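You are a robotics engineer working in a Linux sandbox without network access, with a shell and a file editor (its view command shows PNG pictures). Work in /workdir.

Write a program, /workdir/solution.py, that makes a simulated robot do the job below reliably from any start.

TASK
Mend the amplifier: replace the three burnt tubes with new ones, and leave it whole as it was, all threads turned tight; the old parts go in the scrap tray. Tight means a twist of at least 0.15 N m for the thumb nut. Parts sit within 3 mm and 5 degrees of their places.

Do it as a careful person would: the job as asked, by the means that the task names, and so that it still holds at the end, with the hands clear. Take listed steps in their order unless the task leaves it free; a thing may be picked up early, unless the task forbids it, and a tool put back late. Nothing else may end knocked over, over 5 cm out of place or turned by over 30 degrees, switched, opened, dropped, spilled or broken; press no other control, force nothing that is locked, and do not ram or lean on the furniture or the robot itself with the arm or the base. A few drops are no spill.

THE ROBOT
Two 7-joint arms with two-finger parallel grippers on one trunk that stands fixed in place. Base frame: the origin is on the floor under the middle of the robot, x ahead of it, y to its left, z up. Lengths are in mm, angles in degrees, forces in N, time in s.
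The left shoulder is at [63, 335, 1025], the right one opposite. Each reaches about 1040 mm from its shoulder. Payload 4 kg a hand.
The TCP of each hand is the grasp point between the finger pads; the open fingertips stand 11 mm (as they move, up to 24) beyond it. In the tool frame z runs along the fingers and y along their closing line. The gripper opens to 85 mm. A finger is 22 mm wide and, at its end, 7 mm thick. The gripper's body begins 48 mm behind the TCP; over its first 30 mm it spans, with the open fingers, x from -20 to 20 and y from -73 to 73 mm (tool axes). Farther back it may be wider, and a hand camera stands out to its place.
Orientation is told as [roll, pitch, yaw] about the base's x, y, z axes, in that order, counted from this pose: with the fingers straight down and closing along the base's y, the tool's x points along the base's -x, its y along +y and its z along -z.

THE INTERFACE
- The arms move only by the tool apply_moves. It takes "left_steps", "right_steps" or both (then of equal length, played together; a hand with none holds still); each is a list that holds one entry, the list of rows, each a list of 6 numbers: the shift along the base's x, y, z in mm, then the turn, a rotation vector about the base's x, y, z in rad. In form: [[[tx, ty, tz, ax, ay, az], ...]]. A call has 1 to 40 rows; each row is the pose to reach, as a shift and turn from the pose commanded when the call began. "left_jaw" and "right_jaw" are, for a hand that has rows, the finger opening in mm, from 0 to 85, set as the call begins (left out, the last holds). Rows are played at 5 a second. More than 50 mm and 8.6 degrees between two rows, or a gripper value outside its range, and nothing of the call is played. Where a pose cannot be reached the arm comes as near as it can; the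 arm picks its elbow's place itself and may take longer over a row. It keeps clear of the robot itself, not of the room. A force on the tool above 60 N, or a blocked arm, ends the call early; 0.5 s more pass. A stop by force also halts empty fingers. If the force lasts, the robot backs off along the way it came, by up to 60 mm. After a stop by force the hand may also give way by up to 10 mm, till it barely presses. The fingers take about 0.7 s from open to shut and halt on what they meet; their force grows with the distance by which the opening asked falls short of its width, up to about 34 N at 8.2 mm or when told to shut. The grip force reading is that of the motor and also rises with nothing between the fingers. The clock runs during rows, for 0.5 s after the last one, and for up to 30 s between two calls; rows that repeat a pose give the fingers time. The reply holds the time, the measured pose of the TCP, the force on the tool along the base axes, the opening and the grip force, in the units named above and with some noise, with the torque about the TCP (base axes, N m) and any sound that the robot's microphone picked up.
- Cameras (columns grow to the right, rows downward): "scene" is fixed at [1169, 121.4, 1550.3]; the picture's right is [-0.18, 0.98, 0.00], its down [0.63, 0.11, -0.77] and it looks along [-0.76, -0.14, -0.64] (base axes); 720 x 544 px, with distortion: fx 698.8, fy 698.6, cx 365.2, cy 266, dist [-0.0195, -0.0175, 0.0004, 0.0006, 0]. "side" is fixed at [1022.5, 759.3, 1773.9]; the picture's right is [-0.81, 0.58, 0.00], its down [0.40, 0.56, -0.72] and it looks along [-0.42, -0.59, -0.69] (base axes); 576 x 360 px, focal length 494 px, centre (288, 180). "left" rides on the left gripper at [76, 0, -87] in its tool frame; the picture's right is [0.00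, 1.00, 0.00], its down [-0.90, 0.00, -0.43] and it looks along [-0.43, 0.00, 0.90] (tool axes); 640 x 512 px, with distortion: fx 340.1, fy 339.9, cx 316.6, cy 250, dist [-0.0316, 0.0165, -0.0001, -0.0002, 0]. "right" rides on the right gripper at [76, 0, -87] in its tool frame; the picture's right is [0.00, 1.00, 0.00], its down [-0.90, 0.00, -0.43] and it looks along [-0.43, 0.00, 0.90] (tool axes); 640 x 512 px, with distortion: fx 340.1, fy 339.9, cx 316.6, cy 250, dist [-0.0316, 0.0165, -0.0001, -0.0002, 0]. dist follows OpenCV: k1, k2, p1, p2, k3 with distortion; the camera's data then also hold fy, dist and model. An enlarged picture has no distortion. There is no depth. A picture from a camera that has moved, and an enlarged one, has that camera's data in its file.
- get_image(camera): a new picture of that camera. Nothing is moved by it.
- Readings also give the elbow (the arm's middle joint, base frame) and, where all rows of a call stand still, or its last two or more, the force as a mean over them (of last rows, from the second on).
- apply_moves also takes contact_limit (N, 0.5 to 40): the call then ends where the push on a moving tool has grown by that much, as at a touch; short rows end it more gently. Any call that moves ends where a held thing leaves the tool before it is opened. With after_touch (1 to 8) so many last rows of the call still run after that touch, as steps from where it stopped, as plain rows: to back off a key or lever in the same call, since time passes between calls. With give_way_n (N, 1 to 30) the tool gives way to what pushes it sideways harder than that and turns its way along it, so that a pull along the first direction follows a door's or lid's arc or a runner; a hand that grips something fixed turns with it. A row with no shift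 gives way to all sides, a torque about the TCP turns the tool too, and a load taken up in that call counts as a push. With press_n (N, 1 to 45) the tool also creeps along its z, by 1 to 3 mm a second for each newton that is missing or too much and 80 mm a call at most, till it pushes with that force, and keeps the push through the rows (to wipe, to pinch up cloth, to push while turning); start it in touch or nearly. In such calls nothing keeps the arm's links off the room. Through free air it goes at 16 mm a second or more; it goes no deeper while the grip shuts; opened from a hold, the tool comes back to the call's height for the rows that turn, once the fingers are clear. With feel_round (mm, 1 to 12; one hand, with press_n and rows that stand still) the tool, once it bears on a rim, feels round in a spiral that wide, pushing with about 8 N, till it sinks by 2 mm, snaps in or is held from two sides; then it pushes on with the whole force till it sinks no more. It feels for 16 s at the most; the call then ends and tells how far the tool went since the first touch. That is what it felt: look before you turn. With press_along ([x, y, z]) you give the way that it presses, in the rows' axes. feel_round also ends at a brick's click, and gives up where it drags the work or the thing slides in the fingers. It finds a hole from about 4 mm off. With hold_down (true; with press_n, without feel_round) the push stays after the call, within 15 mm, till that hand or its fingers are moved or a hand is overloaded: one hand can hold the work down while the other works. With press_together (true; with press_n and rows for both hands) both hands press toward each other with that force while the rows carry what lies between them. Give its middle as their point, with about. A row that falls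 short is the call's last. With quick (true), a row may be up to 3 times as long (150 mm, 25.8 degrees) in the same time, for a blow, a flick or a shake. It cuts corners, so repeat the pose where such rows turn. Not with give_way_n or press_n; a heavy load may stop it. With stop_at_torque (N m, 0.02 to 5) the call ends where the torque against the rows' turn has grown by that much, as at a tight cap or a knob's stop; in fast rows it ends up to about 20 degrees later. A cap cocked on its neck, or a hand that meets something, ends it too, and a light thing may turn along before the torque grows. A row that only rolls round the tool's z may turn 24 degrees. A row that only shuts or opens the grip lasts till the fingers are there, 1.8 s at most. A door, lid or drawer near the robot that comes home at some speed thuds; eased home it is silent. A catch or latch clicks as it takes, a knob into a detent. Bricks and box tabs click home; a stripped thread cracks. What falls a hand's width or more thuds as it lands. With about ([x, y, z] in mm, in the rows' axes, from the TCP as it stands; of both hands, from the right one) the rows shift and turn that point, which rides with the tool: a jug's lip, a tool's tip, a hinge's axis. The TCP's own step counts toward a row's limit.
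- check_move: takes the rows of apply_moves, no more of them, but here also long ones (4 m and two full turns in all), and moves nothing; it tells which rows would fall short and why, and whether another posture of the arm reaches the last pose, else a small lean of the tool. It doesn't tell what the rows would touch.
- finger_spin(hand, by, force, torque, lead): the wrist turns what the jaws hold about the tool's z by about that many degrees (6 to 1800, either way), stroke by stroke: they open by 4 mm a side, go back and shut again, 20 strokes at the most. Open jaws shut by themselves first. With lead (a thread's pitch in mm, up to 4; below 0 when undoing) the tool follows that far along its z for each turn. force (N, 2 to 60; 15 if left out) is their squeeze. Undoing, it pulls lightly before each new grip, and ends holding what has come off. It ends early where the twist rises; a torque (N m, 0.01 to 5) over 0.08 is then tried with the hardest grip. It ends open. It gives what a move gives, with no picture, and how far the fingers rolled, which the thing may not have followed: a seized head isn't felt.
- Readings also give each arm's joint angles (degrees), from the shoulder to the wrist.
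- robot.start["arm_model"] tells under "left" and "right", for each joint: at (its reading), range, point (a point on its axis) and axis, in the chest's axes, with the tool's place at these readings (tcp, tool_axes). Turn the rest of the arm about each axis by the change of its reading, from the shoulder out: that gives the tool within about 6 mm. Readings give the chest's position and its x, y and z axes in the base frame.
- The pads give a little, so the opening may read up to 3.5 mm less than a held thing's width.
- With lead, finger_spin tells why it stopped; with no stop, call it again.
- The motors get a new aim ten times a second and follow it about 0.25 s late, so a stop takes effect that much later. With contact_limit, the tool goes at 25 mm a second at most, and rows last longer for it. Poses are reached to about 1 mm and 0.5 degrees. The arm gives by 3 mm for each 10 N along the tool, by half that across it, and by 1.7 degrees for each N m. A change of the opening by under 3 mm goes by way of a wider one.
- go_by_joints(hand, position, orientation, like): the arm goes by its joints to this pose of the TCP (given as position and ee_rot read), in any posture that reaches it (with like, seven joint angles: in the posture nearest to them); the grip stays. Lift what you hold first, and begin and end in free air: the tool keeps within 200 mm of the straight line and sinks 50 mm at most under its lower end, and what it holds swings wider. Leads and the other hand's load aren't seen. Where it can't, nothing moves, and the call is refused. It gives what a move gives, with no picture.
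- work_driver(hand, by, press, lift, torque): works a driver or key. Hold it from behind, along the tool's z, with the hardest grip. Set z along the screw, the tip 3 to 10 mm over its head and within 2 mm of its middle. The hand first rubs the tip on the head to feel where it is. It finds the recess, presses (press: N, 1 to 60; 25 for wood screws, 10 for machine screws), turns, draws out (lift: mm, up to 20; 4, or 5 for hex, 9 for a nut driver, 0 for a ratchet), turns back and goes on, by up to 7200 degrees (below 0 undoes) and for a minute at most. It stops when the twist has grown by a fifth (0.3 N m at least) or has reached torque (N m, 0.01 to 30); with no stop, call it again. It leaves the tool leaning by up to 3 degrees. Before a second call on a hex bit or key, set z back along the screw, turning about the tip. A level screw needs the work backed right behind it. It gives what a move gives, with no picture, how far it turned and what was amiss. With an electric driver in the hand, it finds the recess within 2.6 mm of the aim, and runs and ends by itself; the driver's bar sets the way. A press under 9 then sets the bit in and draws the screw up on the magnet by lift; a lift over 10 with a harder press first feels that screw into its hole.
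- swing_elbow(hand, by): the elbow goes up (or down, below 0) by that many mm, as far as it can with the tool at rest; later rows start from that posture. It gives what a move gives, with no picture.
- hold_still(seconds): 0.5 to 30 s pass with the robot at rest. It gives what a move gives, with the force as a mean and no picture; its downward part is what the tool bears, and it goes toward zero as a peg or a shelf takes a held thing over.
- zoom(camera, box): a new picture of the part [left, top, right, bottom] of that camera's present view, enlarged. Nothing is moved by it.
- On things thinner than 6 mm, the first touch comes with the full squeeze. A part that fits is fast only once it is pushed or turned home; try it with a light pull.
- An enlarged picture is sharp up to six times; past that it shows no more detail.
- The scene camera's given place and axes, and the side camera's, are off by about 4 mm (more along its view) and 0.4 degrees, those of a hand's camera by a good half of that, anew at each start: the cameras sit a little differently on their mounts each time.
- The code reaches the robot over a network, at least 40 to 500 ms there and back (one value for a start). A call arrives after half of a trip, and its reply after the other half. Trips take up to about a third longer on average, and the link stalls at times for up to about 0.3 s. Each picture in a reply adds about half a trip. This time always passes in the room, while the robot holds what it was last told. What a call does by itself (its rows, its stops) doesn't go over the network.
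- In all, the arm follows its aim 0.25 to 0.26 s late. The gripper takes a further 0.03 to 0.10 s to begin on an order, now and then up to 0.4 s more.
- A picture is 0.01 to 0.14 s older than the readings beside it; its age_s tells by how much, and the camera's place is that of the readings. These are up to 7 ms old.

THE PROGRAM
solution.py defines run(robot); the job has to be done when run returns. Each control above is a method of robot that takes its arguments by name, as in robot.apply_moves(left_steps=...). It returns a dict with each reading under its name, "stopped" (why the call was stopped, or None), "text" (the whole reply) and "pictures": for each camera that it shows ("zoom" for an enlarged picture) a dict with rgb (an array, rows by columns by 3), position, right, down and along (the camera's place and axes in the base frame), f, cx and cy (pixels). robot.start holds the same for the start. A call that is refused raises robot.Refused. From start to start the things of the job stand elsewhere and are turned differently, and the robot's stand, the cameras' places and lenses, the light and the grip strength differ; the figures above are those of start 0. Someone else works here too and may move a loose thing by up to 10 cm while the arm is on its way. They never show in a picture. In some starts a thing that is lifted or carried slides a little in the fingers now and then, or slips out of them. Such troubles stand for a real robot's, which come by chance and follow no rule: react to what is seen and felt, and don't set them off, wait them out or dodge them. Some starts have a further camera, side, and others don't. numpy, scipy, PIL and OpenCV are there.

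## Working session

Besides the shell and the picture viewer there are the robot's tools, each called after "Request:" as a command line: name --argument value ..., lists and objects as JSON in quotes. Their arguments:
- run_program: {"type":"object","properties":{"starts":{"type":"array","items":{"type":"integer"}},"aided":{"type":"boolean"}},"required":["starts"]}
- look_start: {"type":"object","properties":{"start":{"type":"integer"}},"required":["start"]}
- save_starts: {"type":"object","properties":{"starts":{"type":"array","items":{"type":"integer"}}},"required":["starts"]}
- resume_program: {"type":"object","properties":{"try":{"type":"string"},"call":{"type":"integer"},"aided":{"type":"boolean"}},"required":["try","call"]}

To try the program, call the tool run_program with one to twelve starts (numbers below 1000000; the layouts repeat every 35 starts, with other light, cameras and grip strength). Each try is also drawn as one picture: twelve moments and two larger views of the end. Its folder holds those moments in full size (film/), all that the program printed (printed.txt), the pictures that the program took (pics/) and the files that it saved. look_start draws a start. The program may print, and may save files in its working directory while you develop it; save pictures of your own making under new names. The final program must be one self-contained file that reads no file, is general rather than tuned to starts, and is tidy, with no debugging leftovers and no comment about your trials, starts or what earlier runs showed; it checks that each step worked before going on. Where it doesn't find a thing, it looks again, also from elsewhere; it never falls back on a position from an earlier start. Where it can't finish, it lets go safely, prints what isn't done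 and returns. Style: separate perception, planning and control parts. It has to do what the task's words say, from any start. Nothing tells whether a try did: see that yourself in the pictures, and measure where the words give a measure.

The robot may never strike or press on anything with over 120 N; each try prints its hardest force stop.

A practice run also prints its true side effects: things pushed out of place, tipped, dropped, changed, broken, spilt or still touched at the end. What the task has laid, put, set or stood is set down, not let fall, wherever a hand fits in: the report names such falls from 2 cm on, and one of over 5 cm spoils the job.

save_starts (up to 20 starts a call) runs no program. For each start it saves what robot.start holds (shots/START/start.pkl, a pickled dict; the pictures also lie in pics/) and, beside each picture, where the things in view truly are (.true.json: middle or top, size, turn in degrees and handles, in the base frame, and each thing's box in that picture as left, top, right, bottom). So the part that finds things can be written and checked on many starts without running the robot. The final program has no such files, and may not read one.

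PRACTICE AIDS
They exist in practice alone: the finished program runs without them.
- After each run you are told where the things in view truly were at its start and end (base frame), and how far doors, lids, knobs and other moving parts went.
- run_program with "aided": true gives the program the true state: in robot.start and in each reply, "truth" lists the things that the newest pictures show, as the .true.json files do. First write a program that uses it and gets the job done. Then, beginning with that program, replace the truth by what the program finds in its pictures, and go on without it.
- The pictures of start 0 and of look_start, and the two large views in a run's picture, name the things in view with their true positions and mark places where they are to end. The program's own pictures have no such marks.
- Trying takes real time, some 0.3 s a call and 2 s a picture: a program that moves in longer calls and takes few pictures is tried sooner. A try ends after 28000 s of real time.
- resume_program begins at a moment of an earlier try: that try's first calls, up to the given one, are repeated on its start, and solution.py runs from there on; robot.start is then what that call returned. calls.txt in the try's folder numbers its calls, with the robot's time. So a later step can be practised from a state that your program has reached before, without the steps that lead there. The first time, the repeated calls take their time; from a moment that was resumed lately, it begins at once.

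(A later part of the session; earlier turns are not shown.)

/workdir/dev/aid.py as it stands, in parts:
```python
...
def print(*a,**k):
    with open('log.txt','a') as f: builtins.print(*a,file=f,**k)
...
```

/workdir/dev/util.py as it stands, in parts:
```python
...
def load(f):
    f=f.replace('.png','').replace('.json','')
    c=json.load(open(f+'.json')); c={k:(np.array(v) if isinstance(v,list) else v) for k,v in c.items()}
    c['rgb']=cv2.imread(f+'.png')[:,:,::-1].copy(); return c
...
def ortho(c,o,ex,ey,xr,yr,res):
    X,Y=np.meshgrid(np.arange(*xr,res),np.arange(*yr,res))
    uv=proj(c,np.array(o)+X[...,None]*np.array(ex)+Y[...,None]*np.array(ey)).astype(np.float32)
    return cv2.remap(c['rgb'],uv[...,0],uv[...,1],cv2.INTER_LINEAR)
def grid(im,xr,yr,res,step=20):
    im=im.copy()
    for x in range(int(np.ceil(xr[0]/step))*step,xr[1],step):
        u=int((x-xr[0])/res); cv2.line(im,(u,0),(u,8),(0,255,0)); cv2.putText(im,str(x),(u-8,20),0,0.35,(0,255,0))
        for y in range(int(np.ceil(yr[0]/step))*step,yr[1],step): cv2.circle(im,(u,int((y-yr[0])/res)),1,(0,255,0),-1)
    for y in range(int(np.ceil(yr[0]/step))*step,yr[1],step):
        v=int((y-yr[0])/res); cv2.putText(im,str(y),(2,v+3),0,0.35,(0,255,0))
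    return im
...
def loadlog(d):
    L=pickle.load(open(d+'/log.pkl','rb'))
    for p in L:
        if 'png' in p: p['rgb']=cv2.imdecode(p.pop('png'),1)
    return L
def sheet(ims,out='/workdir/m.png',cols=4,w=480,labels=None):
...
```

Request:
run_program --starts '[4,17,22,25,26,29]' --aided true

```text
start 4: the program ran to its end; ended at 386 s after 51 calls; force stops 0; side effects: none; picture: runs/014_start4/film.png
truly, at the start (base frame, mm): headphone amplifier middle [588.0, -86.0, 880.0], turned -85.0 degrees; tube guard middle [564.0, -88.0, 938.0], turned -85.0 degrees; tube middle [578.0, 308.0, 839.0], turned 52.0 degrees; tube middle [511.0, 177.0, 837.0], turned 150.0 degrees; tube middle [741.0, 108.0, 826.0], turned 178.0 degrees; tube middle [571.0, -170.0, 879.0], turned -85.0 degrees; thumb nut middle [564.0, -88.0, 951.0], turned -85.0 degrees; burnt tube middle [556.0, -7.0, 892.0], turned -85.0 degrees; burnt tube middle [560.0, -53.0, 890.0], turned -85.0 degrees; burnt tube middle [567.0, -128.0, 879.0], turned -85.0 degrees; tamp scrap top [568.0, -362.0, 804.0], turned -81.0 degrees; tube holder middle [615.0, 183.0, 813.0], turned -91.0 degrees; scrap tray middle [568.0, -362.0, 815.0], turned -81.0 degrees; rechargeable battery middle [752.0, 41.0, 811.0], turned -110.0 degrees
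truly, at the end (base frame, mm): headphone amplifier middle [587.0, -86.0, 880.0], turned -85.0 degrees; tube guard middle [563.0, -88.0, 938.0], turned -85.0 degrees; tube middle [578.0, 308.0, 839.0], turned 52.0 degrees; tube middle [511.0, 177.0, 837.0], turned 150.0 degrees; tube middle [741.0, 108.0, 826.0], turned 178.0 degrees; tube middle [571.0, -170.0, 879.0], turned -85.0 degrees; thumb nut middle [564.0, -88.0, 954.0], turned 146.0 degrees; burnt tube middle [556.0, -7.0, 892.0], turned -85.0 degrees; burnt tube middle [560.0, -53.0, 890.0], turned -85.0 degrees; burnt tube middle [567.0, -128.0, 879.0], turned -85.0 degrees; tamp scrap top [568.0, -362.0, 804.0], turned -81.0 degrees; memory stick middle [741.0, -196.0, 807.0], turned -90.0 degrees; rechargeable battery middle [752.0, 41.0, 811.0], turned -110.0 degrees; rechargeable battery middle [784.0, 28.0, 811.0], turned -112.0 degrees; memory stick middle [791.0, -196.0, 807.0], turned -90.0 degrees; rechargeable battery middle [814.0, 15.0, 811.0], turned -111.0 degrees

start 17: the program ran to its end; ended at 418 s after 50 calls; force stops 0; side effects: none; picture: runs/014_start17/film.png
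truly, at the start (base frame, mm): headphone amplifier middle [568.0, -147.0, 880.0], turned -93.0 degrees; tube guard middle [544.0, -146.0, 938.0], turned -93.0 degrees; tube middle [715.0, 120.0, 839.0], turned -15.0 degrees; tube middle [628.0, 46.0, 851.0], turned -99.0 degrees; tube middle [508.0, 83.0, 826.0], turned -97.0 degrees; tube middle [540.0, -228.0, 879.0], turned -93.0 degrees; thumb nut middle [544.0, -146.0, 951.0], turned -93.0 degrees; burnt tube middle [548.0, -64.0, 892.0], turned -93.0 degrees; burnt tube middle [546.0, -110.0, 890.0], turned -93.0 degrees; burnt tube middle [542.0, -186.0, 879.0], turned -93.0 degrees; tamp scrap top [608.0, -425.0, 804.0], turned -97.0 degrees; tube holder middle [616.0, 122.0, 813.0], turned -76.0 degrees; rechargeable battery middle [745.0, 34.0, 811.0], turned -90.0 degrees; rechargeable battery middle [746.0, -32.0, 811.0], turned -89.0 degrees; rechargeable battery middle [778.0, 35.0, 811.0], turned -93.0 degrees; rechargeable battery middle [781.0, -33.0, 811.0], turned -91.0 degrees
truly, at the end (base frame, mm): headphone amplifier middle [568.0, -147.0, 880.0], turned -93.0 degrees; tube guard middle [544.0, -146.0, 938.0], turned -93.0 degrees; tube middle [715.0, 120.0, 839.0], turned -15.0 degrees; tube middle [628.0, 46.0, 851.0], turned -99.0 degrees; tube middle [508.0, 83.0, 826.0], turned -97.0 degrees; tube middle [540.0, -228.0, 879.0], turned -93.0 degrees; thumb nut middle [544.0, -146.0, 951.0], turned -82.0 degrees; burnt tube middle [548.0, -64.0, 892.0], turned -93.0 degrees; burnt tube middle [546.0, -110.0, 890.0], turned -93.0 degrees; burnt tube middle [542.0, -186.0, 879.0], turned -93.0 degrees; tamp scrap top [608.0, -425.0, 804.0], turned -97.0 degrees; memory stick middle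 [741.0, -247.0, 807.0], turned -90.0 degrees; rechargeable battery middle [746.0, -32.0, 811.0], turned -89.0 degrees; rechargeable battery middle [781.0, -33.0, 811.0], turned -91.0 degrees; rechargeable battery middle [745.0, 34.0, 811.0], turned -90.0 degrees; memory stick middle [791.0, -247.0, 807.0], turned -90.0 degrees

start 22: the program ran to its end; ended at 428 s after 49 calls; force stops 0; side effects: none; picture: runs/014_start22/film.png
truly, at the start (base frame, mm): headphone amplifier middle [552.0, -13.0, 880.0], turned -83.0 degrees; tube guard middle [529.0, -16.0, 938.0], turned -83.0 degrees; tube middle [614.0, 414.0, 839.0], turned 87.0 degrees; tube middle [684.0, 117.0, 837.0], turned -27.0 degrees; tube middle [528.0, 283.0, 826.0], turned -100.0 degrees; tube middle [539.0, -98.0, 879.0], turned -83.0 degrees; thumb nut middle [529.0, -16.0, 951.0], turned -83.0 degrees; burnt tube middle [518.0, 65.0, 892.0], turned -83.0 degrees; burnt tube middle [524.0, 19.0, 890.0], turned -83.0 degrees; burnt tube middle [534.0, -56.0, 879.0], turned -83.0 degrees; tamp scrap top [586.0, -260.0, 804.0], turned -88.0 degrees; scrap tray middle [586.0, -260.0, 815.0], turned -88.0 degrees
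truly, at the end (base frame, mm): headphone amplifier middle [552.0, -13.0, 880.0], turned -83.0 degrees; tube guard middle [528.0, -16.0, 938.0], turned -83.0 degrees; tube middle [614.0, 414.0, 839.0], turned 87.0 degrees; tube middle [684.0, 117.0, 837.0], turned -27.0 degrees; tube middle [528.0, 283.0, 826.0], turned -100.0 degrees; tube middle [539.0, -98.0, 879.0], turned -83.0 degrees; thumb nut middle [528.0, -16.0, 951.0], turned 82.0 degrees; burnt tube middle [518.0, 65.0, 892.0], turned -83.0 degrees; burnt tube middle [524.0, 19.0, 890.0], turned -83.0 degrees; burnt tube middle [534.0, -56.0, 879.0], turned -83.0 degrees; tamp scrap top [586.0, -260.0, 804.0], turned -88.0 degrees; memory stick middle [741.0, -97.0, 807.0], turned -90.0 degrees; scrap tray middle [586.0, -260.0, 815.0], turned -88.0 degrees; rechargeable battery middle [746.0, 118.0, 811.0], turned -89.0 degrees; memory stick middle [791.0, -97.0, 807.0], turned -90.0 degrees; rechargeable battery middle [781.0, 117.0, 811.0], turned -91.0 degrees

start 25: the program ran to its end; ended at 439 s after 49 calls; force stops 0; side effects: none; picture: runs/014_start25/film.png
truly, at the start (base frame, mm): headphone amplifier middle [558.0, -17.0, 880.0], turned -87.0 degrees; tube guard middle [534.0, -18.0, 938.0], turned -87.0 degrees; tube middle [523.0, 282.0, 839.0], turned 154.0 degrees; tube middle [580.0, 155.0, 837.0], turned -5.0 degrees; tube middle [694.0, 291.0, 826.0], turned 14.0 degrees; tube middle [538.0, -100.0, 879.0], turned -87.0 degrees; thumb nut middle [534.0, -18.0, 951.0], turned -87.0 degrees; burnt tube middle [530.0, 63.0, 892.0], turned -87.0 degrees; burnt tube middle [532.0, 17.0, 890.0], turned -87.0 degrees; burnt tube middle [536.0, -58.0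, 879.0], turned -87.0 degrees; tamp scrap top [558.0, -291.0, 804.0], turned -92.0 degrees; scrap tray middle [558.0, -291.0, 815.0], turned -92.0 degrees; tube holder middle [641.0, 296.0, 813.0], turned -75.0 degrees; rechargeable battery middle [746.0, 184.0, 811.0], turned -90.0 degrees; rechargeable battery middle [746.0, 118.0, 811.0], turned -89.0 degrees
truly, at the end (base frame, mm): headphone amplifier middle [558.0, -17.0, 880.0], turned -87.0 degrees; tube guard middle [534.0, -18.0, 938.0], turned -87.0 degrees; tube middle [523.0, 282.0, 839.0], turned 154.0 degrees; tube middle [580.0, 155.0, 837.0], turned -5.0 degrees; tube middle [694.0, 291.0, 826.0], turned 14.0 degrees; tube middle [538.0, -100.0, 879.0], turned -87.0 degrees; thumb nut middle [534.0, -19.0, 951.0], turned 77.0 degrees; burnt tube middle [530.0, 63.0, 892.0], turned -87.0 degrees; burnt tube middle [532.0, 17.0, 890.0], turned -87.0 degrees; burnt tube middle [536.0, -58.0, 879.0], turned -87.0 degrees; tamp scrap top [558.0, -291.0, 804.0], turned -92.0 degrees; memory stick middle [741.0, -97.0, 807.0], turned -90.0 degrees; rechargeable battery middle [746.0, 118.0, 811.0], turned -89.0 degrees; memory stick middle [791.0, -97.0, 807.0], turned -90.0 degrees; scrap tray middle [558.0, -291.0, 815.0], turned -92.0 degrees; rechargeable battery middle [781.0, 117.0, 811.0], turned -91.0 degrees

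start 26: the program ran to its end; ended at 455 s after 45 calls; force stops 0; side effects: none; picture: runs/014_start26/film.png
truly, at the start (base frame, mm): headphone amplifier middle [628.0, -40.0, 880.0], turned -78.0 degrees; tube guard middle [605.0, -45.0, 938.0], turned -78.0 degrees; tube middle [570.0, 193.0, 839.0], turned 41.0 degrees; tube middle [725.0, 193.0, 837.0], turned 147.0 degrees; tube middle [623.0, 355.0, 826.0], turned 131.0 degrees; tube middle [621.0, -125.0, 879.0], turned -78.0 degrees; thumb nut middle [605.0, -45.0, 951.0], turned -78.0 degrees; burnt tube middle [588.0, 35.0, 892.0], turned -78.0 degrees; burnt tube middle [597.0, -10.0, 890.0], turned -78.0 degrees; burnt tube middle [613.0, -84.0, 879.0], turned -78.0 degrees; tamp scrap top [616.0, -312.0, 804.0], turned -88.0 degrees; tube holder middle [630.0, 211.0, 813.0], turned -85.0 degrees
truly, at the end (base frame, mm): headphone amplifier middle [628.0, -40.0, 880.0], turned -78.0 degrees; tube guard middle [605.0, -45.0, 938.0], turned -78.0 degrees; tube middle [570.0, 193.0, 839.0], turned 41.0 degrees; tube middle [725.0, 193.0, 837.0], turned 147.0 degrees; tube middle [623.0, 355.0, 826.0], turned 131.0 degrees; tube middle [621.0, -125.0, 879.0], turned -78.0 degrees; thumb nut middle [605.0, -45.0, 951.0], turned -99.0 degrees; burnt tube middle [588.0, 35.0, 892.0], turned -78.0 degrees; burnt tube middle [597.0, -10.0, 890.0], turned -78.0 degrees; burnt tube middle [613.0, -84.0, 879.0], turned -78.0 degrees; tamp scrap top [616.0, -312.0, 804.0], turned -88.0 degrees; memory stick middle [791.0, -147.0, 807.0], turned -90.0 degrees; rechargeable battery middle [796.0, 68.0, 811.0], turned -89.0 degrees; rechargeable battery middle [831.0, 67.0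, 811.0], turned -91.0 degrees; rechargeable battery middle [795.0, 134.0, 811.0], turned -90.0 degrees; memory stick middle [841.0, -147.0, 807.0], turned -90.0 degrees

start 29: the program ran to its end; ended at 425 s after 48 calls; force stops 0; side effects: none; picture: runs/014_start29/film.png
truly, at the start (base frame, mm): headphone amplifier middle [565.0, -1.0, 880.0], turned -94.0 degrees; tube guard middle [541.0, 1.0, 938.0], turned -94.0 degrees; tube middle [678.0, 188.0, 839.0], turned 36.0 degrees; tube middle [699.0, 17.0, 837.0], turned 7.0 degrees; tube middle [544.0, 172.0, 826.0], turned -162.0 degrees; tube middle [535.0, -81.0, 879.0], turned -94.0 degrees; thumb nut middle [541.0, 1.0, 951.0], turned -94.0 degrees; burnt tube middle [548.0, 83.0, 892.0], turned -94.0 degrees; burnt tube middle [544.0, 37.0, 890.0], turned -94.0 degrees; burnt tube middle [538.0, -39.0, 879.0], turned -94.0 degrees; tamp scrap top [568.0, -255.0, 804.0], turned -84.0 degrees
truly, at the end (base frame, mm): headphone amplifier middle [565.0, -1.0, 880.0], turned -94.0 degrees; tube guard middle [541.0, 1.0, 938.0], turned -94.0 degrees; tube middle [678.0, 188.0, 839.0], turned 36.0 degrees; tube middle [699.0, 17.0, 837.0], turned 7.0 degrees; tube middle [544.0, 172.0, 826.0], turned -162.0 degrees; tube middle [535.0, -81.0, 879.0], turned -94.0 degrees; thumb nut middle [541.0, 1.0, 951.0], turned -69.0 degrees; burnt tube middle [547.0, 83.0, 892.0], turned -94.0 degrees; burnt tube middle [544.0, 37.0, 890.0], turned -94.0 degrees; burnt tube middle [538.0, -39.0, 879.0], turned -94.0 degrees; tamp scrap top [568.0, -255.0, 804.0], turned -84.0 degrees; memory stick middle [741.0, -96.0, 807.0], turned -90.0 degrees; rechargeable battery middle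 [746.0, 118.0, 811.0], turned -89.0 degrees; scrap tray middle [568.0, -255.0, 815.0], turned -84.0 degrees; rechargeable battery middle [781.0, 117.0, 811.0], turned -91.0 degrees; memory stick middle [791.0, -96.0, 807.0], turned -90.0 degrees
```

```bash
cd /workdir; f(){ sed -e 's/the force on the tool changed by as much as was asked.*got/TOUCH/' -e "s/the commanded pose now lies[^']*//" -e 's/ q \[.*//' $1 | cut -c1-200; }; for s in 26 29 4 17 25 22; do echo == $s; f runs/014_start$s/log.txt | awk '/variant|too hard|pull/{print} /^held/{p=1} p'; done
```

```text
== 26
variant 0 0 0
held [  1.   -0.2 182. ] 92.0 1
over [  1.   -0.2 174. ] -68.0 1
stopped in row 11 (right hand): TOUCH [-0.3  0.   7.5] [ 2.7 -0.2  0.1]
on [  0.   0. 157.] -68.0 0
['fingers rolled: 910.0', 'strokes: 6'] 322.4
 right [604.7 -45.  975.2] [-0.4 -0.1 31.2] F [ 0.6 -0.2 -0.3] T [0.0, 0.0, 0.02] op 34.7
spin [  0.   0. 154.] 103.0 0
['fingers rolled: 890.0', 'strokes: 6'] 393.2
 right [604.4 -45.4 972.4] [ 0.4  0.4 41. ] F [-0.4  0.  -0.8] T [0.0, 0.04, -0.01] op 34.7
spin [  0.   0. 152.] -67.0 0
['fingers rolled: 372.0', 'strokes: 5', 'stopped: the twist at the wrist rose to the torque asked for'] 441.7
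 right [604.3 -45.  972. ] [   0.    -0.7 -166.8] F [ 0.  -0.3 -0.2] T [0.02, 0.01, -0.02] op 34.7
spin [  0.   0. 151.] -95.0 0
gripped right [604.3 -45.1 972. ] [   0.    -0.7 -166.8] F [0.  1.  0.4] T [-0.06, 0.01, 0.04] op 22.6
['stopped in row 6 (right hand): the torque grew by the amount asked; the commanded pose is now the measured one']
twist right [604.3 -45.  971.9] [   0.    -0.8 -172.5] F [ 1.3  0.1 -0.2] T [-0.18, -0.05, 0.03] op 22.6
tw [  0.   0. 151.] -99.0 0
== 29
variant 1.5 0 0
held [  1.1  -0.9 182. ] -76.0 0
over [ -3.9  -1.3 179. ] -43.0 1
None [-5.5 -1.8 29.7] [-0.7 -0.2  0.2]
on [ -3.9  -1.3 179. ] -42.0 1
['the right tool went since the first touch: [4.3, 0.9, -9.8]', 'stopped in row 2 (right hand): it sank and bears again, or is held from two sides; the commanded pose is now the measured one'] [-1.7 -
felt [  0.   0. 157.] -41.0 0
['fingers rolled: 1030.0', 'strokes: 6'] 307.8
 right [540.9   0.6 973.5] [ -1.   -0.2 119. ] F [-0.1 -0.9  0.3] T [-0.01, -0.01, 0.0] op 35.1
spin [  0.   0. 154.] 11.0 0
['fingers rolled: 980.0', 'strokes: 6'] 379.8
 right [541.1   1.  970.5] [-0.7 -1.  38.9] F [ 0.   1.3 -1.1] T [0.0, 0.0, 0.03] op 34.9
spin [  0.   0. 151.] 111.0 0
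['fingers rolled: 164.0', 'strokes: 4', 'stopped: the twist at the wrist rose to the torque asked for'] 415.0
 right [540.6   0.7 970. ] [-0.7 -0.4 76.4] F [ 0.   0.6 -0.7] T [-0.05, 0.01, 0.0] op 35.3
spin [  0.   0. 151.] -69.0 0
gripped right [540.7   0.6 970.1] [-0.6 -0.4 76.3] F [-0.4 -1.2  1.3] T [0.01, 0.0, 0.03] op 22.9
['stopped in row 3 (right hand): the torque grew by the amount asked; the commanded pose is now the measured one']
twist right [540.8   0.8 970.1] [-0.5 -0.4 73.7] F [-0.5  0.1  0.9] T [0.06, 0.02, -0.03] op 22.9
tw [  0.   0. 151.] -69.0 0
== 4
variant 0 4 0
held [ -0.1  -1.  181. ] -74.0 0
over [ -0.1  -1.  176. ] 107.0 4
stopped in row 9 (right hand): TOUCH [ 0.4 -0.2 13.1] [ 1.4  0.1 -0.2]
on [  1.   -0.1 165. ] 107.0 4
['fingers rolled: 910.0', 'strokes: 6'] 306.4
 right [565.3 -88.2 981.3] [ 2.   3.2 25.5] F [-0.4 -0.3 -0.3] T [0.01, 0.01, 0.03] op 34.9
spin [  0.   0. 155.] -82.0 0
['fingers rolled: 475.0', 'strokes: 4', 'stopped: the grip shut on nothing'] 361.5
 right [565.8 -87.9 985.1] [  3.3  -2.9 128.6] F [ 0.  -0.8  0.9] T [0.03, 0.01, 0.02] op 0.1
spin [  0.   0. 154.] 146.0 0
gripped right [565.8 -87.9 985.1] [  3.3  -2.9 128.6] F [ 0.3 -0.9  0.3] T [0.01, -0.01, 0.01] op 0.1
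[]
twist right [565.5 -87.8 985.2] [  3.1  -2.9 113.7] F [ 0.6 -0.6  0.5] T [0.05, 0.0, -0.02] op 0.1
tw [  0.   0. 154.] 146.0 0
[]
twist right [565.7 -88.2 985.1] [ 3.2 -2.7 98.6] F [ 0.1 -0.2 -0.3] T [-0.03, 0.04, 0.0] op 0.1
tw [  0.   0. 154.] 146.0 0
[]
twist right [565.4 -88.2 985.3] [ 3.2 -2.8 83.5] F [-0.5  1.1  0.9] T [0.0, 0.03, 0.03] op 0.1
tw [  0.   0. 154.] 146.0 0
== 17
variant 0 8 0
held [  0.   0. 183.] -61.0 1
over [ -3.1   1.8 180. ] -42.0 2
None [-7.7  0.7 29.8] [ 0.   0.  -0.3]
on [ -4.1   1.8 180. ] -42.0 2
['the right tool went since the first touch: [4.0, -1.8, -9.9]', 'stopped in row 2 (right hand): it sank and bears again, or is held from two sides; the commanded pose is now the measured one'] [-3.6 
felt [  0.   0. 157.] -41.0 0
['fingers rolled: 1030.0', 'strokes: 6'] 300.8
 right [ 544.1 -146.   973.5] [ -1.6  -2.1 116.6] F [-1.   0.3 -0.2] T [-0.02, -0.01, -0.01] op 34.5
spin [  0.   0. 154.] 8.0 0
['fingers rolled: 950.0', 'strokes: 6'] 371.6
 right [ 543.7 -146.9  968.6] [-0.4 -2.4 66.5] F [-0.3  0.1  0.4] T [-0.02, 0.01, -0.03] op 34.5
spin [  0.   0. 151.] 138.0 0
['fingers rolled: 193.0', 'strokes: 4', 'stopped: the twist at the wrist rose to the torque asked for'] 407.4
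 right [ 544.  -146.2  968.4] [  -0.6    2.4 -145. ] F [0.  0.  0.8] T [0.0, 0.02, -0.02] op 34.5
spin [  0.   0. 151.] -73.0 0
gripped right [ 544.  -146.2  968.5] [  -0.6    2.3 -145. ] F [-0.6 -0.6 -0.3] T [0.04, -0.04, -0.01] op 22.8
['stopped in row 9 (right hand): the torque grew by the amount asked; the commanded pose is now the measured one']
twist right [ 544.  -146.2  968.4] [  -0.6    2.4 -155.4] F [ 0.  -0.1  0.2] T [0.06, -0.03, -0.03] op 22.8
tw [  0.   0. 151.] -82.0 0
== 25
variant 3 0 0
held [  1.   -0.1 182. ] -77.0 0
over [  2.   -0.1 176. ] 104.0 0
stopped in row 8 (right hand): TOUCH [-0.9 -0.2 14. ] [-1.8  1.9  0.7]
on [  1.9  -1.1 166. ] 104.0 1
['the right tool went since the first touch: [-1.8, 0.4, -9.5]', 'stopped in row 2 (right hand): it sank and bears again, or is held from two sides; the commanded pose is now the measured one'] [-2.1 
felt [ -0.1  -1.  157. ] 104.0 0
['fingers rolled: 900.0', 'strokes: 6'] 308.8
 right [534.1 -18.6 971.2] [ 0.3  0.6 32.6] F [-0.2 -0.3 -0.5] T [0.03, 0.0, -0.02] op 34.9
spin [ -0.1  -1.  154. ] -76.0 0
['fingers rolled: 890.0', 'strokes: 6'] 379.9
 right [533.9 -18.9 970.1] [ 0.6 -0.1 42.3] F [ 0.4 -0.6  0.2] T [0.02, -0.02, 0.01] op 34.9
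spin [ -0.1  -1.  152. ] 115.0 0
['fingers rolled: 383.0', 'strokes: 5', 'stopped: the twist at the wrist rose to the torque asked for'] 427.8
 right [534.3 -18.6 968.8] [  -0.3   -0.8 -174.1] F [-0.3  0.1  0.1] T [0.0, -0.01, -0.03] op 34.9
spin [ -0.1  -1.  151. ] 77.0 0
gripped right [534.3 -18.6 968.8] [  -0.2   -0.8 -174.1] F [0.4 0.  1.1] T [0.1, 0.03, -0.02] op 22.8
['stopped in row 3 (right hand): the torque grew by the amount asked; the commanded pose is now the measured one']
twist right [534.2 -18.5 968.6] [  -0.1   -0.7 -176.1] F [-0.6  0.3 -0.2] T [0.0, 0.05, -0.03] op 22.8
tw [ -0.1  -1.  151. ] 77.0 0
== 22
variant 0 0 1
held [ -1.    0.1 182. ] -73.0 0
over [  0.1   1.  169. ] 109.0 0
stopped in row 9 (right hand): TOUCH [-0.7 -0.3 11.4] [ 0.7  0.4 -0.2]
on [ -1.    0.1 157. ] 109.0 0
released [ -1.    0.1 157. ] 109.0 0
['fingers rolled: 900.0', 'strokes: 6'] 298.7
 right [528.8 -16.3 980.8] [ 0.7 -0.2 36.6] F [-0.3  0.   0.7] T [0.0, 0.01, 0.0] op 35.3
spin [ -1.    0.1 154. ] -71.0 0
['fingers rolled: 900.0', 'strokes: 6'] 369.3
 right [528.8 -16.  978.8] [ 0.1 -1.  36.4] F [-0.6 -0.3  0. ] T [0.0, 0.01, -0.02] op 34.8
spin [ -1.    0.1 152. ] 109.0 0
['fingers rolled: 373.0', 'strokes: 5', 'stopped: the twist at the wrist rose to the torque asked for'] 416.8
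 right [528.3 -16.6 978.2] [  -0.7    0.6 -169.6] F [0.2 0.3 0.6] T [-0.02, 0.01, 0.03] op 34.8
spin [ -1.    0.1 151. ] 82.0 0
gripped right [528.3 -16.6 978.2] [  -0.7    0.6 -169.7] F [0.1 0.6 0.2] T [-0.11, -0.02, 0.05] op 22.5
['stopped in row 3 (right hand): the torque grew by the amount asked; the commanded pose is now the measured one']
twist right [528.3 -16.6 978.2] [  -0.6    0.6 -172.3] F [-0.3  0.   0.4] T [-0.05, 0.0, -0.07] op 22.9
tw [ -1.    0.1 151. ] 82.0 0
```

```bash
cd /workdir && cat > dev/m3.py <<'EOF'
import sys; sys.path.insert(0,'dev')
from util import *
ims=[]
for f,c in [('021',(604,236)),('030',(565,304))]:
    p=load(f'runs/003_start0/pics/{f}_zoom.png'); c=np.array([*c,800.])
    d=c-p['position']; d[2]=0; d/=np.linalg.norm(d); e=np.array([-d[1],d[0],0])
    print(p['position'],np.degrees(np.arctan2(p['position'][2]-840,np.linalg.norm((p['position']-c)[:2]))))
    ims.append(grid(ortho(p,c,e,[0,0,1],(-30,30),(-15,100),1/8),(-30,30),(-15,100),1/8,10))
p=load('runs/003_start0/pics/028_zoom.png'); c=np.array([614,301,810.5])
a=np.radians(-102+90);ax=np.array([np.cos(a),np.sin(a),0])*-1;e=np.array([-ax[1],ax[0],0])
ims.append(grid(ortho(p,c-ax*26.5,e,ax,(-30,30),(-15,100),1/8),(-30,30),(-15,100),1/8,10))
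L=loadlog('runs/012_start34')
for t in [t for t in L[-2]['truth']+L[-3]['truth']+L[-4]['truth'] if t['name']=='tube' and t['tilt']>80][:2]: print(t)
sheet(ims,cols=3,w=480)
EOF
python3 dev/m3.py
```

```text
[407.7 269.6 954. ] 29.78763881804934
[421.2 337.7 925.6] 30.095232350570125
{'name': 'tube', 'centre': [698.0, 197.0, 816.0], 'size': [32.0, 32.0, 78.0], 'yaw': 87.0, 'tilt': 92, 'foot_top_z': [793.0, 838.0]}
{'name': 'tube', 'centre': [730.0, 268.0, 814.0], 'size': [30.0, 30.0, 74.0], 'yaw': -120.0, 'tilt': 93, 'foot_top_z': [791.0, 837.0]}
```

View /workdir/m.png

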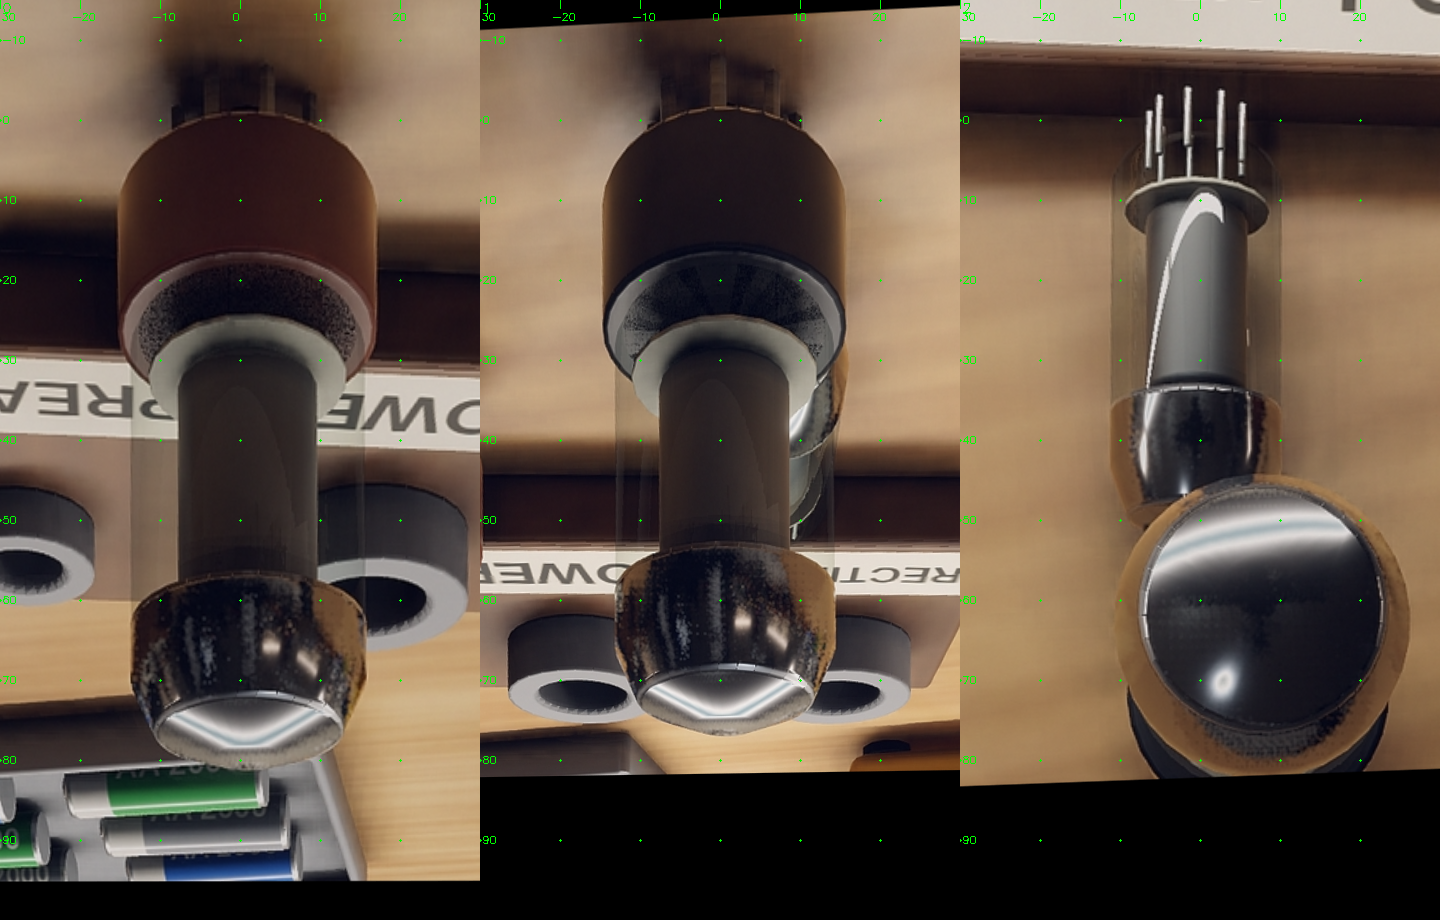

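```bash
cd /workdir && ls && cat src/00_head.py src/40_kin.py src/50_hand.py
```

```text
__pycache__
dev
m.png
m2.png
mont.py
pics
runs
shots
solution.py
src
start0
summ.py
"""Mend a tube amplifier with a two-armed robot.

The thumb nut and the tube guard come off, the three burnt tubes go to the scrap tray, the new
tubes go into their sockets, and guard and nut go back on. Lengths are in mm, angles in degrees.

The file has five parts: geometry, the shapes of the parts, perception, planning and control.
"""
import cv2
import numpy as np
from scipy import ndimage, optimize
from scipy.spatial.transform import Rotation

# ======================================================================================
# Geometry
# ======================================================================================

UP = np.array([0.0, 0.0, 1.0])
TOOL_DOWN = np.diag([-1.0, 1.0, -1.0])


def unit(v):
    v = np.asarray(v, float)
    return v / np.maximum(np.linalg.norm(v, axis=-1, keepdims=True), 1e-12)


def spin(axis, degrees):
    return Rotation.from_rotvec(unit(axis) * np.radians(degrees)).as_matrix()


def yawed(degrees):
    return spin(UP, degrees)


def heading(degrees):
    return np.array([np.cos(np.radians(degrees)), np.sin(np.radians(degrees)), 0.0])


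def bearing(v):
    return float(np.degrees(np.arctan2(v[1], v[0])))


def wrapped(degrees):
    return (degrees + 180.0) % 360.0 - 180.0


def angle_between(a, b):
    return float(np.degrees(np.arccos(np.clip(unit(a) @ unit(b), -1.0, 1.0))))


def rotvec(rotation):
    return Rotation.from_matrix(rotation).as_rotvec()


def from_rotvec(v):
    return Rotation.from_rotvec(v).as_matrix()


def turn_onto(a, b):
    """The smallest rotation that takes direction a to direction b."""
    return spin(np.cross(a, b) + 1e-12, angle_between(a, b))


def tool_axes(yaw, lean=0.0):
    """Tool axes at this yaw. A positive lean points the fingers ahead and lowers the camera."""
    return yawed(yaw) @ spin([0, 1, 0], -lean) @ TOOL_DOWN


class Pose:
    """A place and a rotation; a @ b chains two poses."""

    def __init__(self, p, R=None):
        self.p = np.array(p, float)
        self.R = np.eye(3) if R is None else np.array(R, float)

    def __matmul__(self, other):
        return Pose(self.p + self.R @ other.p, self.R @ other.R)

    def inverse(self):
        return Pose(-self.R.T @ self.p, self.R.T)

    def point(self, local):
        return np.asarray(local, float) @ self.R.T + self.p

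    def local(self, point):
        return (np.asarray(point, float) - self.p) @ self.R

    def shifted(self, shift):
        return Pose(self.p + shift, self.R)

    def raised(self, height):
        return self.shifted(UP * height)

    def at_height(self, z):
        return self.raised(z - self.p[2])

    def toward(self, other, share):
        return Pose(self.p + (other.p - self.p) * share,
                    from_rotvec(rotvec(other.R @ self.R.T) * share) @ self.R)

    def gap(self, other):
        """Distance and angle to another pose."""
        return (float(np.linalg.norm(other.p - self.p)),
                float(np.degrees(np.linalg.norm(rotvec(other.R @ self.R.T)))))

    @property
    def axis(self):
        return self.R[:, 2]

    @property
    def yaw(self):
        return bearing(self.R[:, 0])


class Kinematics:
    """An arm as ball, hinge and ball joint, measured from the robot's own model of it."""

    ELBOW_SWINGS = (20.0, 35.0, 5.0, 50.0, 65.0)

    def __init__(self, model, chest):
        axes, points = np.array(model["axis"], float), np.array(model["point"], float)
        self.limits = np.array(model["range"], float)
        self.shoulder = chest.point([points[0][0], points[0][1], points[1][2]])
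        self.outward = np.sign(self.shoulder[1])
        self.upper = abs((points[3] - points[1]) @ axes[2])
        self.fore = abs((points[5] - points[3]) @ axes[4])
        self.hand = np.linalg.norm(np.array(model["tcp"]) - points[5])
        straighten, self.signs = np.eye(3), np.ones(7)
        for i, (axis, reading) in enumerate(zip(axes, model["at"])):
            self.signs[i] = np.sign((straighten @ axis)[1 if i % 2 else 2])
            straighten = straighten @ spin(axis, -reading)
        self.flange = straighten @ np.array(model["tool_axes"], float).T

    def wrist(self, pose):
        return pose.p - self.hand * pose.axis

    def slack(self, pose):
        """How much farther the wrist could go from the shoulder."""
        return self.upper + self.fore - np.linalg.norm(self.wrist(pose) - self.shoulder)

    def tool_rotation(self, joints):
        R = np.eye(3)
        for i, angle in enumerate(np.asarray(joints) * self.signs):
            R = R @ spin([0, 1, 0] if i % 2 else UP, angle)
        return R @ self.flange

    def solve(self, pose, swing):
        """Joint angles with the elbow swung outward by this angle from its highest place."""
        line = self.wrist(pose) - self.shoulder
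        span = min(np.linalg.norm(line), self.upper + self.fore - 0.5)
        line = unit(line)
        high = unit(UP - line * line[2])
        aside = np.cos(np.radians(swing)) * high + np.sin(np.radians(swing)) * self.outward * np.cross(high, line)
        along = (span ** 2 + self.upper ** 2 - self.fore ** 2) / (2 * span)
        elbow = along * line + np.sqrt(max(self.upper ** 2 - along ** 2, 0.0)) * aside
        upper, fore, hinge = unit(elbow), unit(span * line - elbow), np.cross(aside, line)
        first = np.column_stack([np.cross(hinge, upper), hinge, upper])
        last = np.column_stack([np.cross(hinge, fore), hinge, fore]).T @ pose.R @ self.flange.T
        angles = self._ball(first) + [angle_between(upper, fore)] + self._ball(last)
        return np.array(angles) * self.signs

    @staticmethod
    def _ball(R):
        return list(np.degrees([np.arctan2(R[1, 2], R[0, 2]), np.arccos(np.clip(R[2, 2], -1, 1)),
                                np.arctan2(R[2, 1], -R[2, 0])]))

    def margin(self, joints):
        """Degrees that are left to the nearest joint limit, or to a straight wrist."""
        room = np.minimum(joints - self.limits[:, 0], self.limits[:, 1] - joints)
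        return min(np.delete(room, 3).min(), self.limits[3, 1] - joints[3], abs(joints[5]) - 5.0)

    def posture(self, poses):
        """The elbow swing that suits all these poses best: (margin, joints at the first pose)."""
        best = None
        for rank, swing in enumerate(self.ELBOW_SWINGS):
            joints = [self.solve(pose, swing) for pose in poses]
            margin = min(self.margin(q) for q in joints)
            if best is None or min(margin, 25.0) - 2 * rank > best[0]:
                best = (min(margin, 25.0) - 2 * rank, margin, joints[0])
        return best[1], best[2]

    def comfort(self, poses):
        """Above zero where the arm can take all these poses; the larger, the easier."""
        slack = min(self.slack(pose) for pose in poses) - 8.0
        return slack if slack < 0 else min(slack / 2, self.posture(poses)[0] - 5.0)


# ======================================================================================
# Control
# ======================================================================================

class Trouble(Exception):
    """A step did not work out; the message says what is wrong."""


class Hand:
    """One arm with its gripper and camera."""

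    ROW_SECONDS = 0.2
    MAX_ROWS = 40

    def __init__(self, robot, name, readings):
        self.robot, self.name, self.readings = robot, name, readings
        start = robot.start
        chest = Pose(start["chest position"], np.array(start["chest axes"], float).T)
        self.arm = Kinematics(start["arm_model"][name], chest)
        self.mount = Pose([0, 0, 0])

    def call(self, control, **arguments):
        reply = getattr(self.robot, control)(**arguments)
        self.readings.update({k: v for k, v in reply.items() if k.startswith(("left_", "right_"))})
        return reply

    def reading(self, key):
        return np.array(self.readings[f"{self.name}_{key}"], float)

    @property
    def pose(self):
        turn = Rotation.from_euler("xyz", self.reading("ee_rot"), degrees=True).as_matrix()
        return Pose(self.reading("position"), turn @ TOOL_DOWN)

    @property
    def opening(self):
        return float(self.reading("opening"))

    def force(self):
        """The force on the tool at rest, as a mean."""
        self.call("hold_still", seconds=0.5)
        return self.reading("ft_force")

    def play(self, rows, jaw=None, **options):
        options[f"{self.name}_steps"] = [[[float(v) for v in row] for row in rows]]
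        if jaw is not None:
            options[f"{self.name}_jaw"] = float(np.clip(jaw, 0, 85))
        return self.call("apply_moves", **options)

    def set_jaw(self, jaw):
        self.play([np.zeros(6)] * 2, jaw)
        return self.opening

    @staticmethod
    def rows_to(origin, poses):
        return [np.r_[pose.p - origin.p, rotvec(pose.R @ origin.R.T)] for pose in poses]

    def sample(self, waypoints, speed, turn_speed):
        """Poses, one a row, along straight pieces through the waypoints; the ends are eased."""
        points = [self.pose] + list(waypoints)
        times = [0.0]
            distance, angle = a.gap(b)
            times.append(times[-1] + max(distance / speed, angle / turn_speed, 1e-6))
        full = int(np.ceil(times[-1] / self.ROW_SECONDS))
        steps = np.array([0.5] + [1.0] * (full - 1) + [0.5, 0.2]) if full > 1 else np.array([0.7, 0.3])
        poses = []
        for t in np.cumsum(steps) / steps.sum() * times[-1]:
            i = min(int(np.searchsorted(times, t)), len(times) - 1)
            poses.append(points[i - 1].toward(points[i], (t - times[i - 1]) / (times[i] - times[i - 1])))
        return poses

    def glide(self, *waypoints, jaw=None, speed=150.0, turn_speed=38.0, **options):
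        """Go through the waypoints. Returns why the move was stopped, or None."""
        poses = self.sample(waypoints, speed, turn_speed)
        origin = self.pose
        while poses:
            count = 1
            while count < min(len(poses), self.MAX_ROWS) and origin.gap(poses[count])[1] < 170.0:
                count += 1
            part, poses = poses[:count], poses[count:]
            stopped = self.play(self.rows_to(origin, part), jaw, **options)["stopped"]
            if stopped:
                return stopped
            origin, jaw = self.pose, None
            if poses and np.any(np.array(origin.gap(part[-1])) > (15.0, 4.0)):
                return "the arm fell short"
            origin = part[-1]
        return None

    def settle(self, pose, within=0.35, tries=3):
        """Take out what is left of the distance to a pose."""
        for _ in range(tries):
            distance, angle = self.pose.gap(pose)
            if distance < within and angle < within:
                break
            self.glide(pose, speed=60.0)
        return self.pose.gap(pose)[0]

    def jump(self, pose, also=()):
        """Go by the joints, through free air, in a posture that suits the poses to come too."""
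        like = self.arm.posture([pose, *also])[1]
        angles = Rotation.from_matrix(pose.R @ TOOL_DOWN).as_euler("xyz", degrees=True)
        self.call("go_by_joints", hand=self.name, position=[float(v) for v in pose.p],
                  orientation=[float(v) for v in angles], like=[float(v) for v in like])

    def winding(self, start, goal):
        """Waypoints on a straight line that turn the way round that the wrist's range allows."""
        roll_from = self.arm.posture([start])[1][6]
        roll_from += 360.0 * round((self.reading("joint angles")[6] - roll_from) / 360.0) * (self.pose.gap(start)[1] < 45)
        q0, q1 = self.arm.posture([start])[1], self.arm.posture([goal])[1]
        q0[6] = roll_from
        swing = turn_onto(start.axis, goal.axis)
        roll = np.degrees(rotvec(goal.R @ (swing @ start.R).T) @ goal.axis)
        expected, R = 0.0, start.R
        for share in np.linspace(0.125, 1.0, 8):
            following = self.arm.tool_rotation(q0 + (q1 - q0) * share)
            expected += np.degrees(rotvec(following @ R.T) @ following[:, 2])
            R = following
        roll += 360.0 * round((expected - roll) / 360.0)
        count = max(1, int(np.ceil(abs(roll) / 45.0)))
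        return [Pose(start.p + (goal.p - start.p) * s, from_rotvec(rotvec(swing) * s) @ start.R @ yawed(roll * s))
                for s in np.arange(1, count + 1) / count]
```

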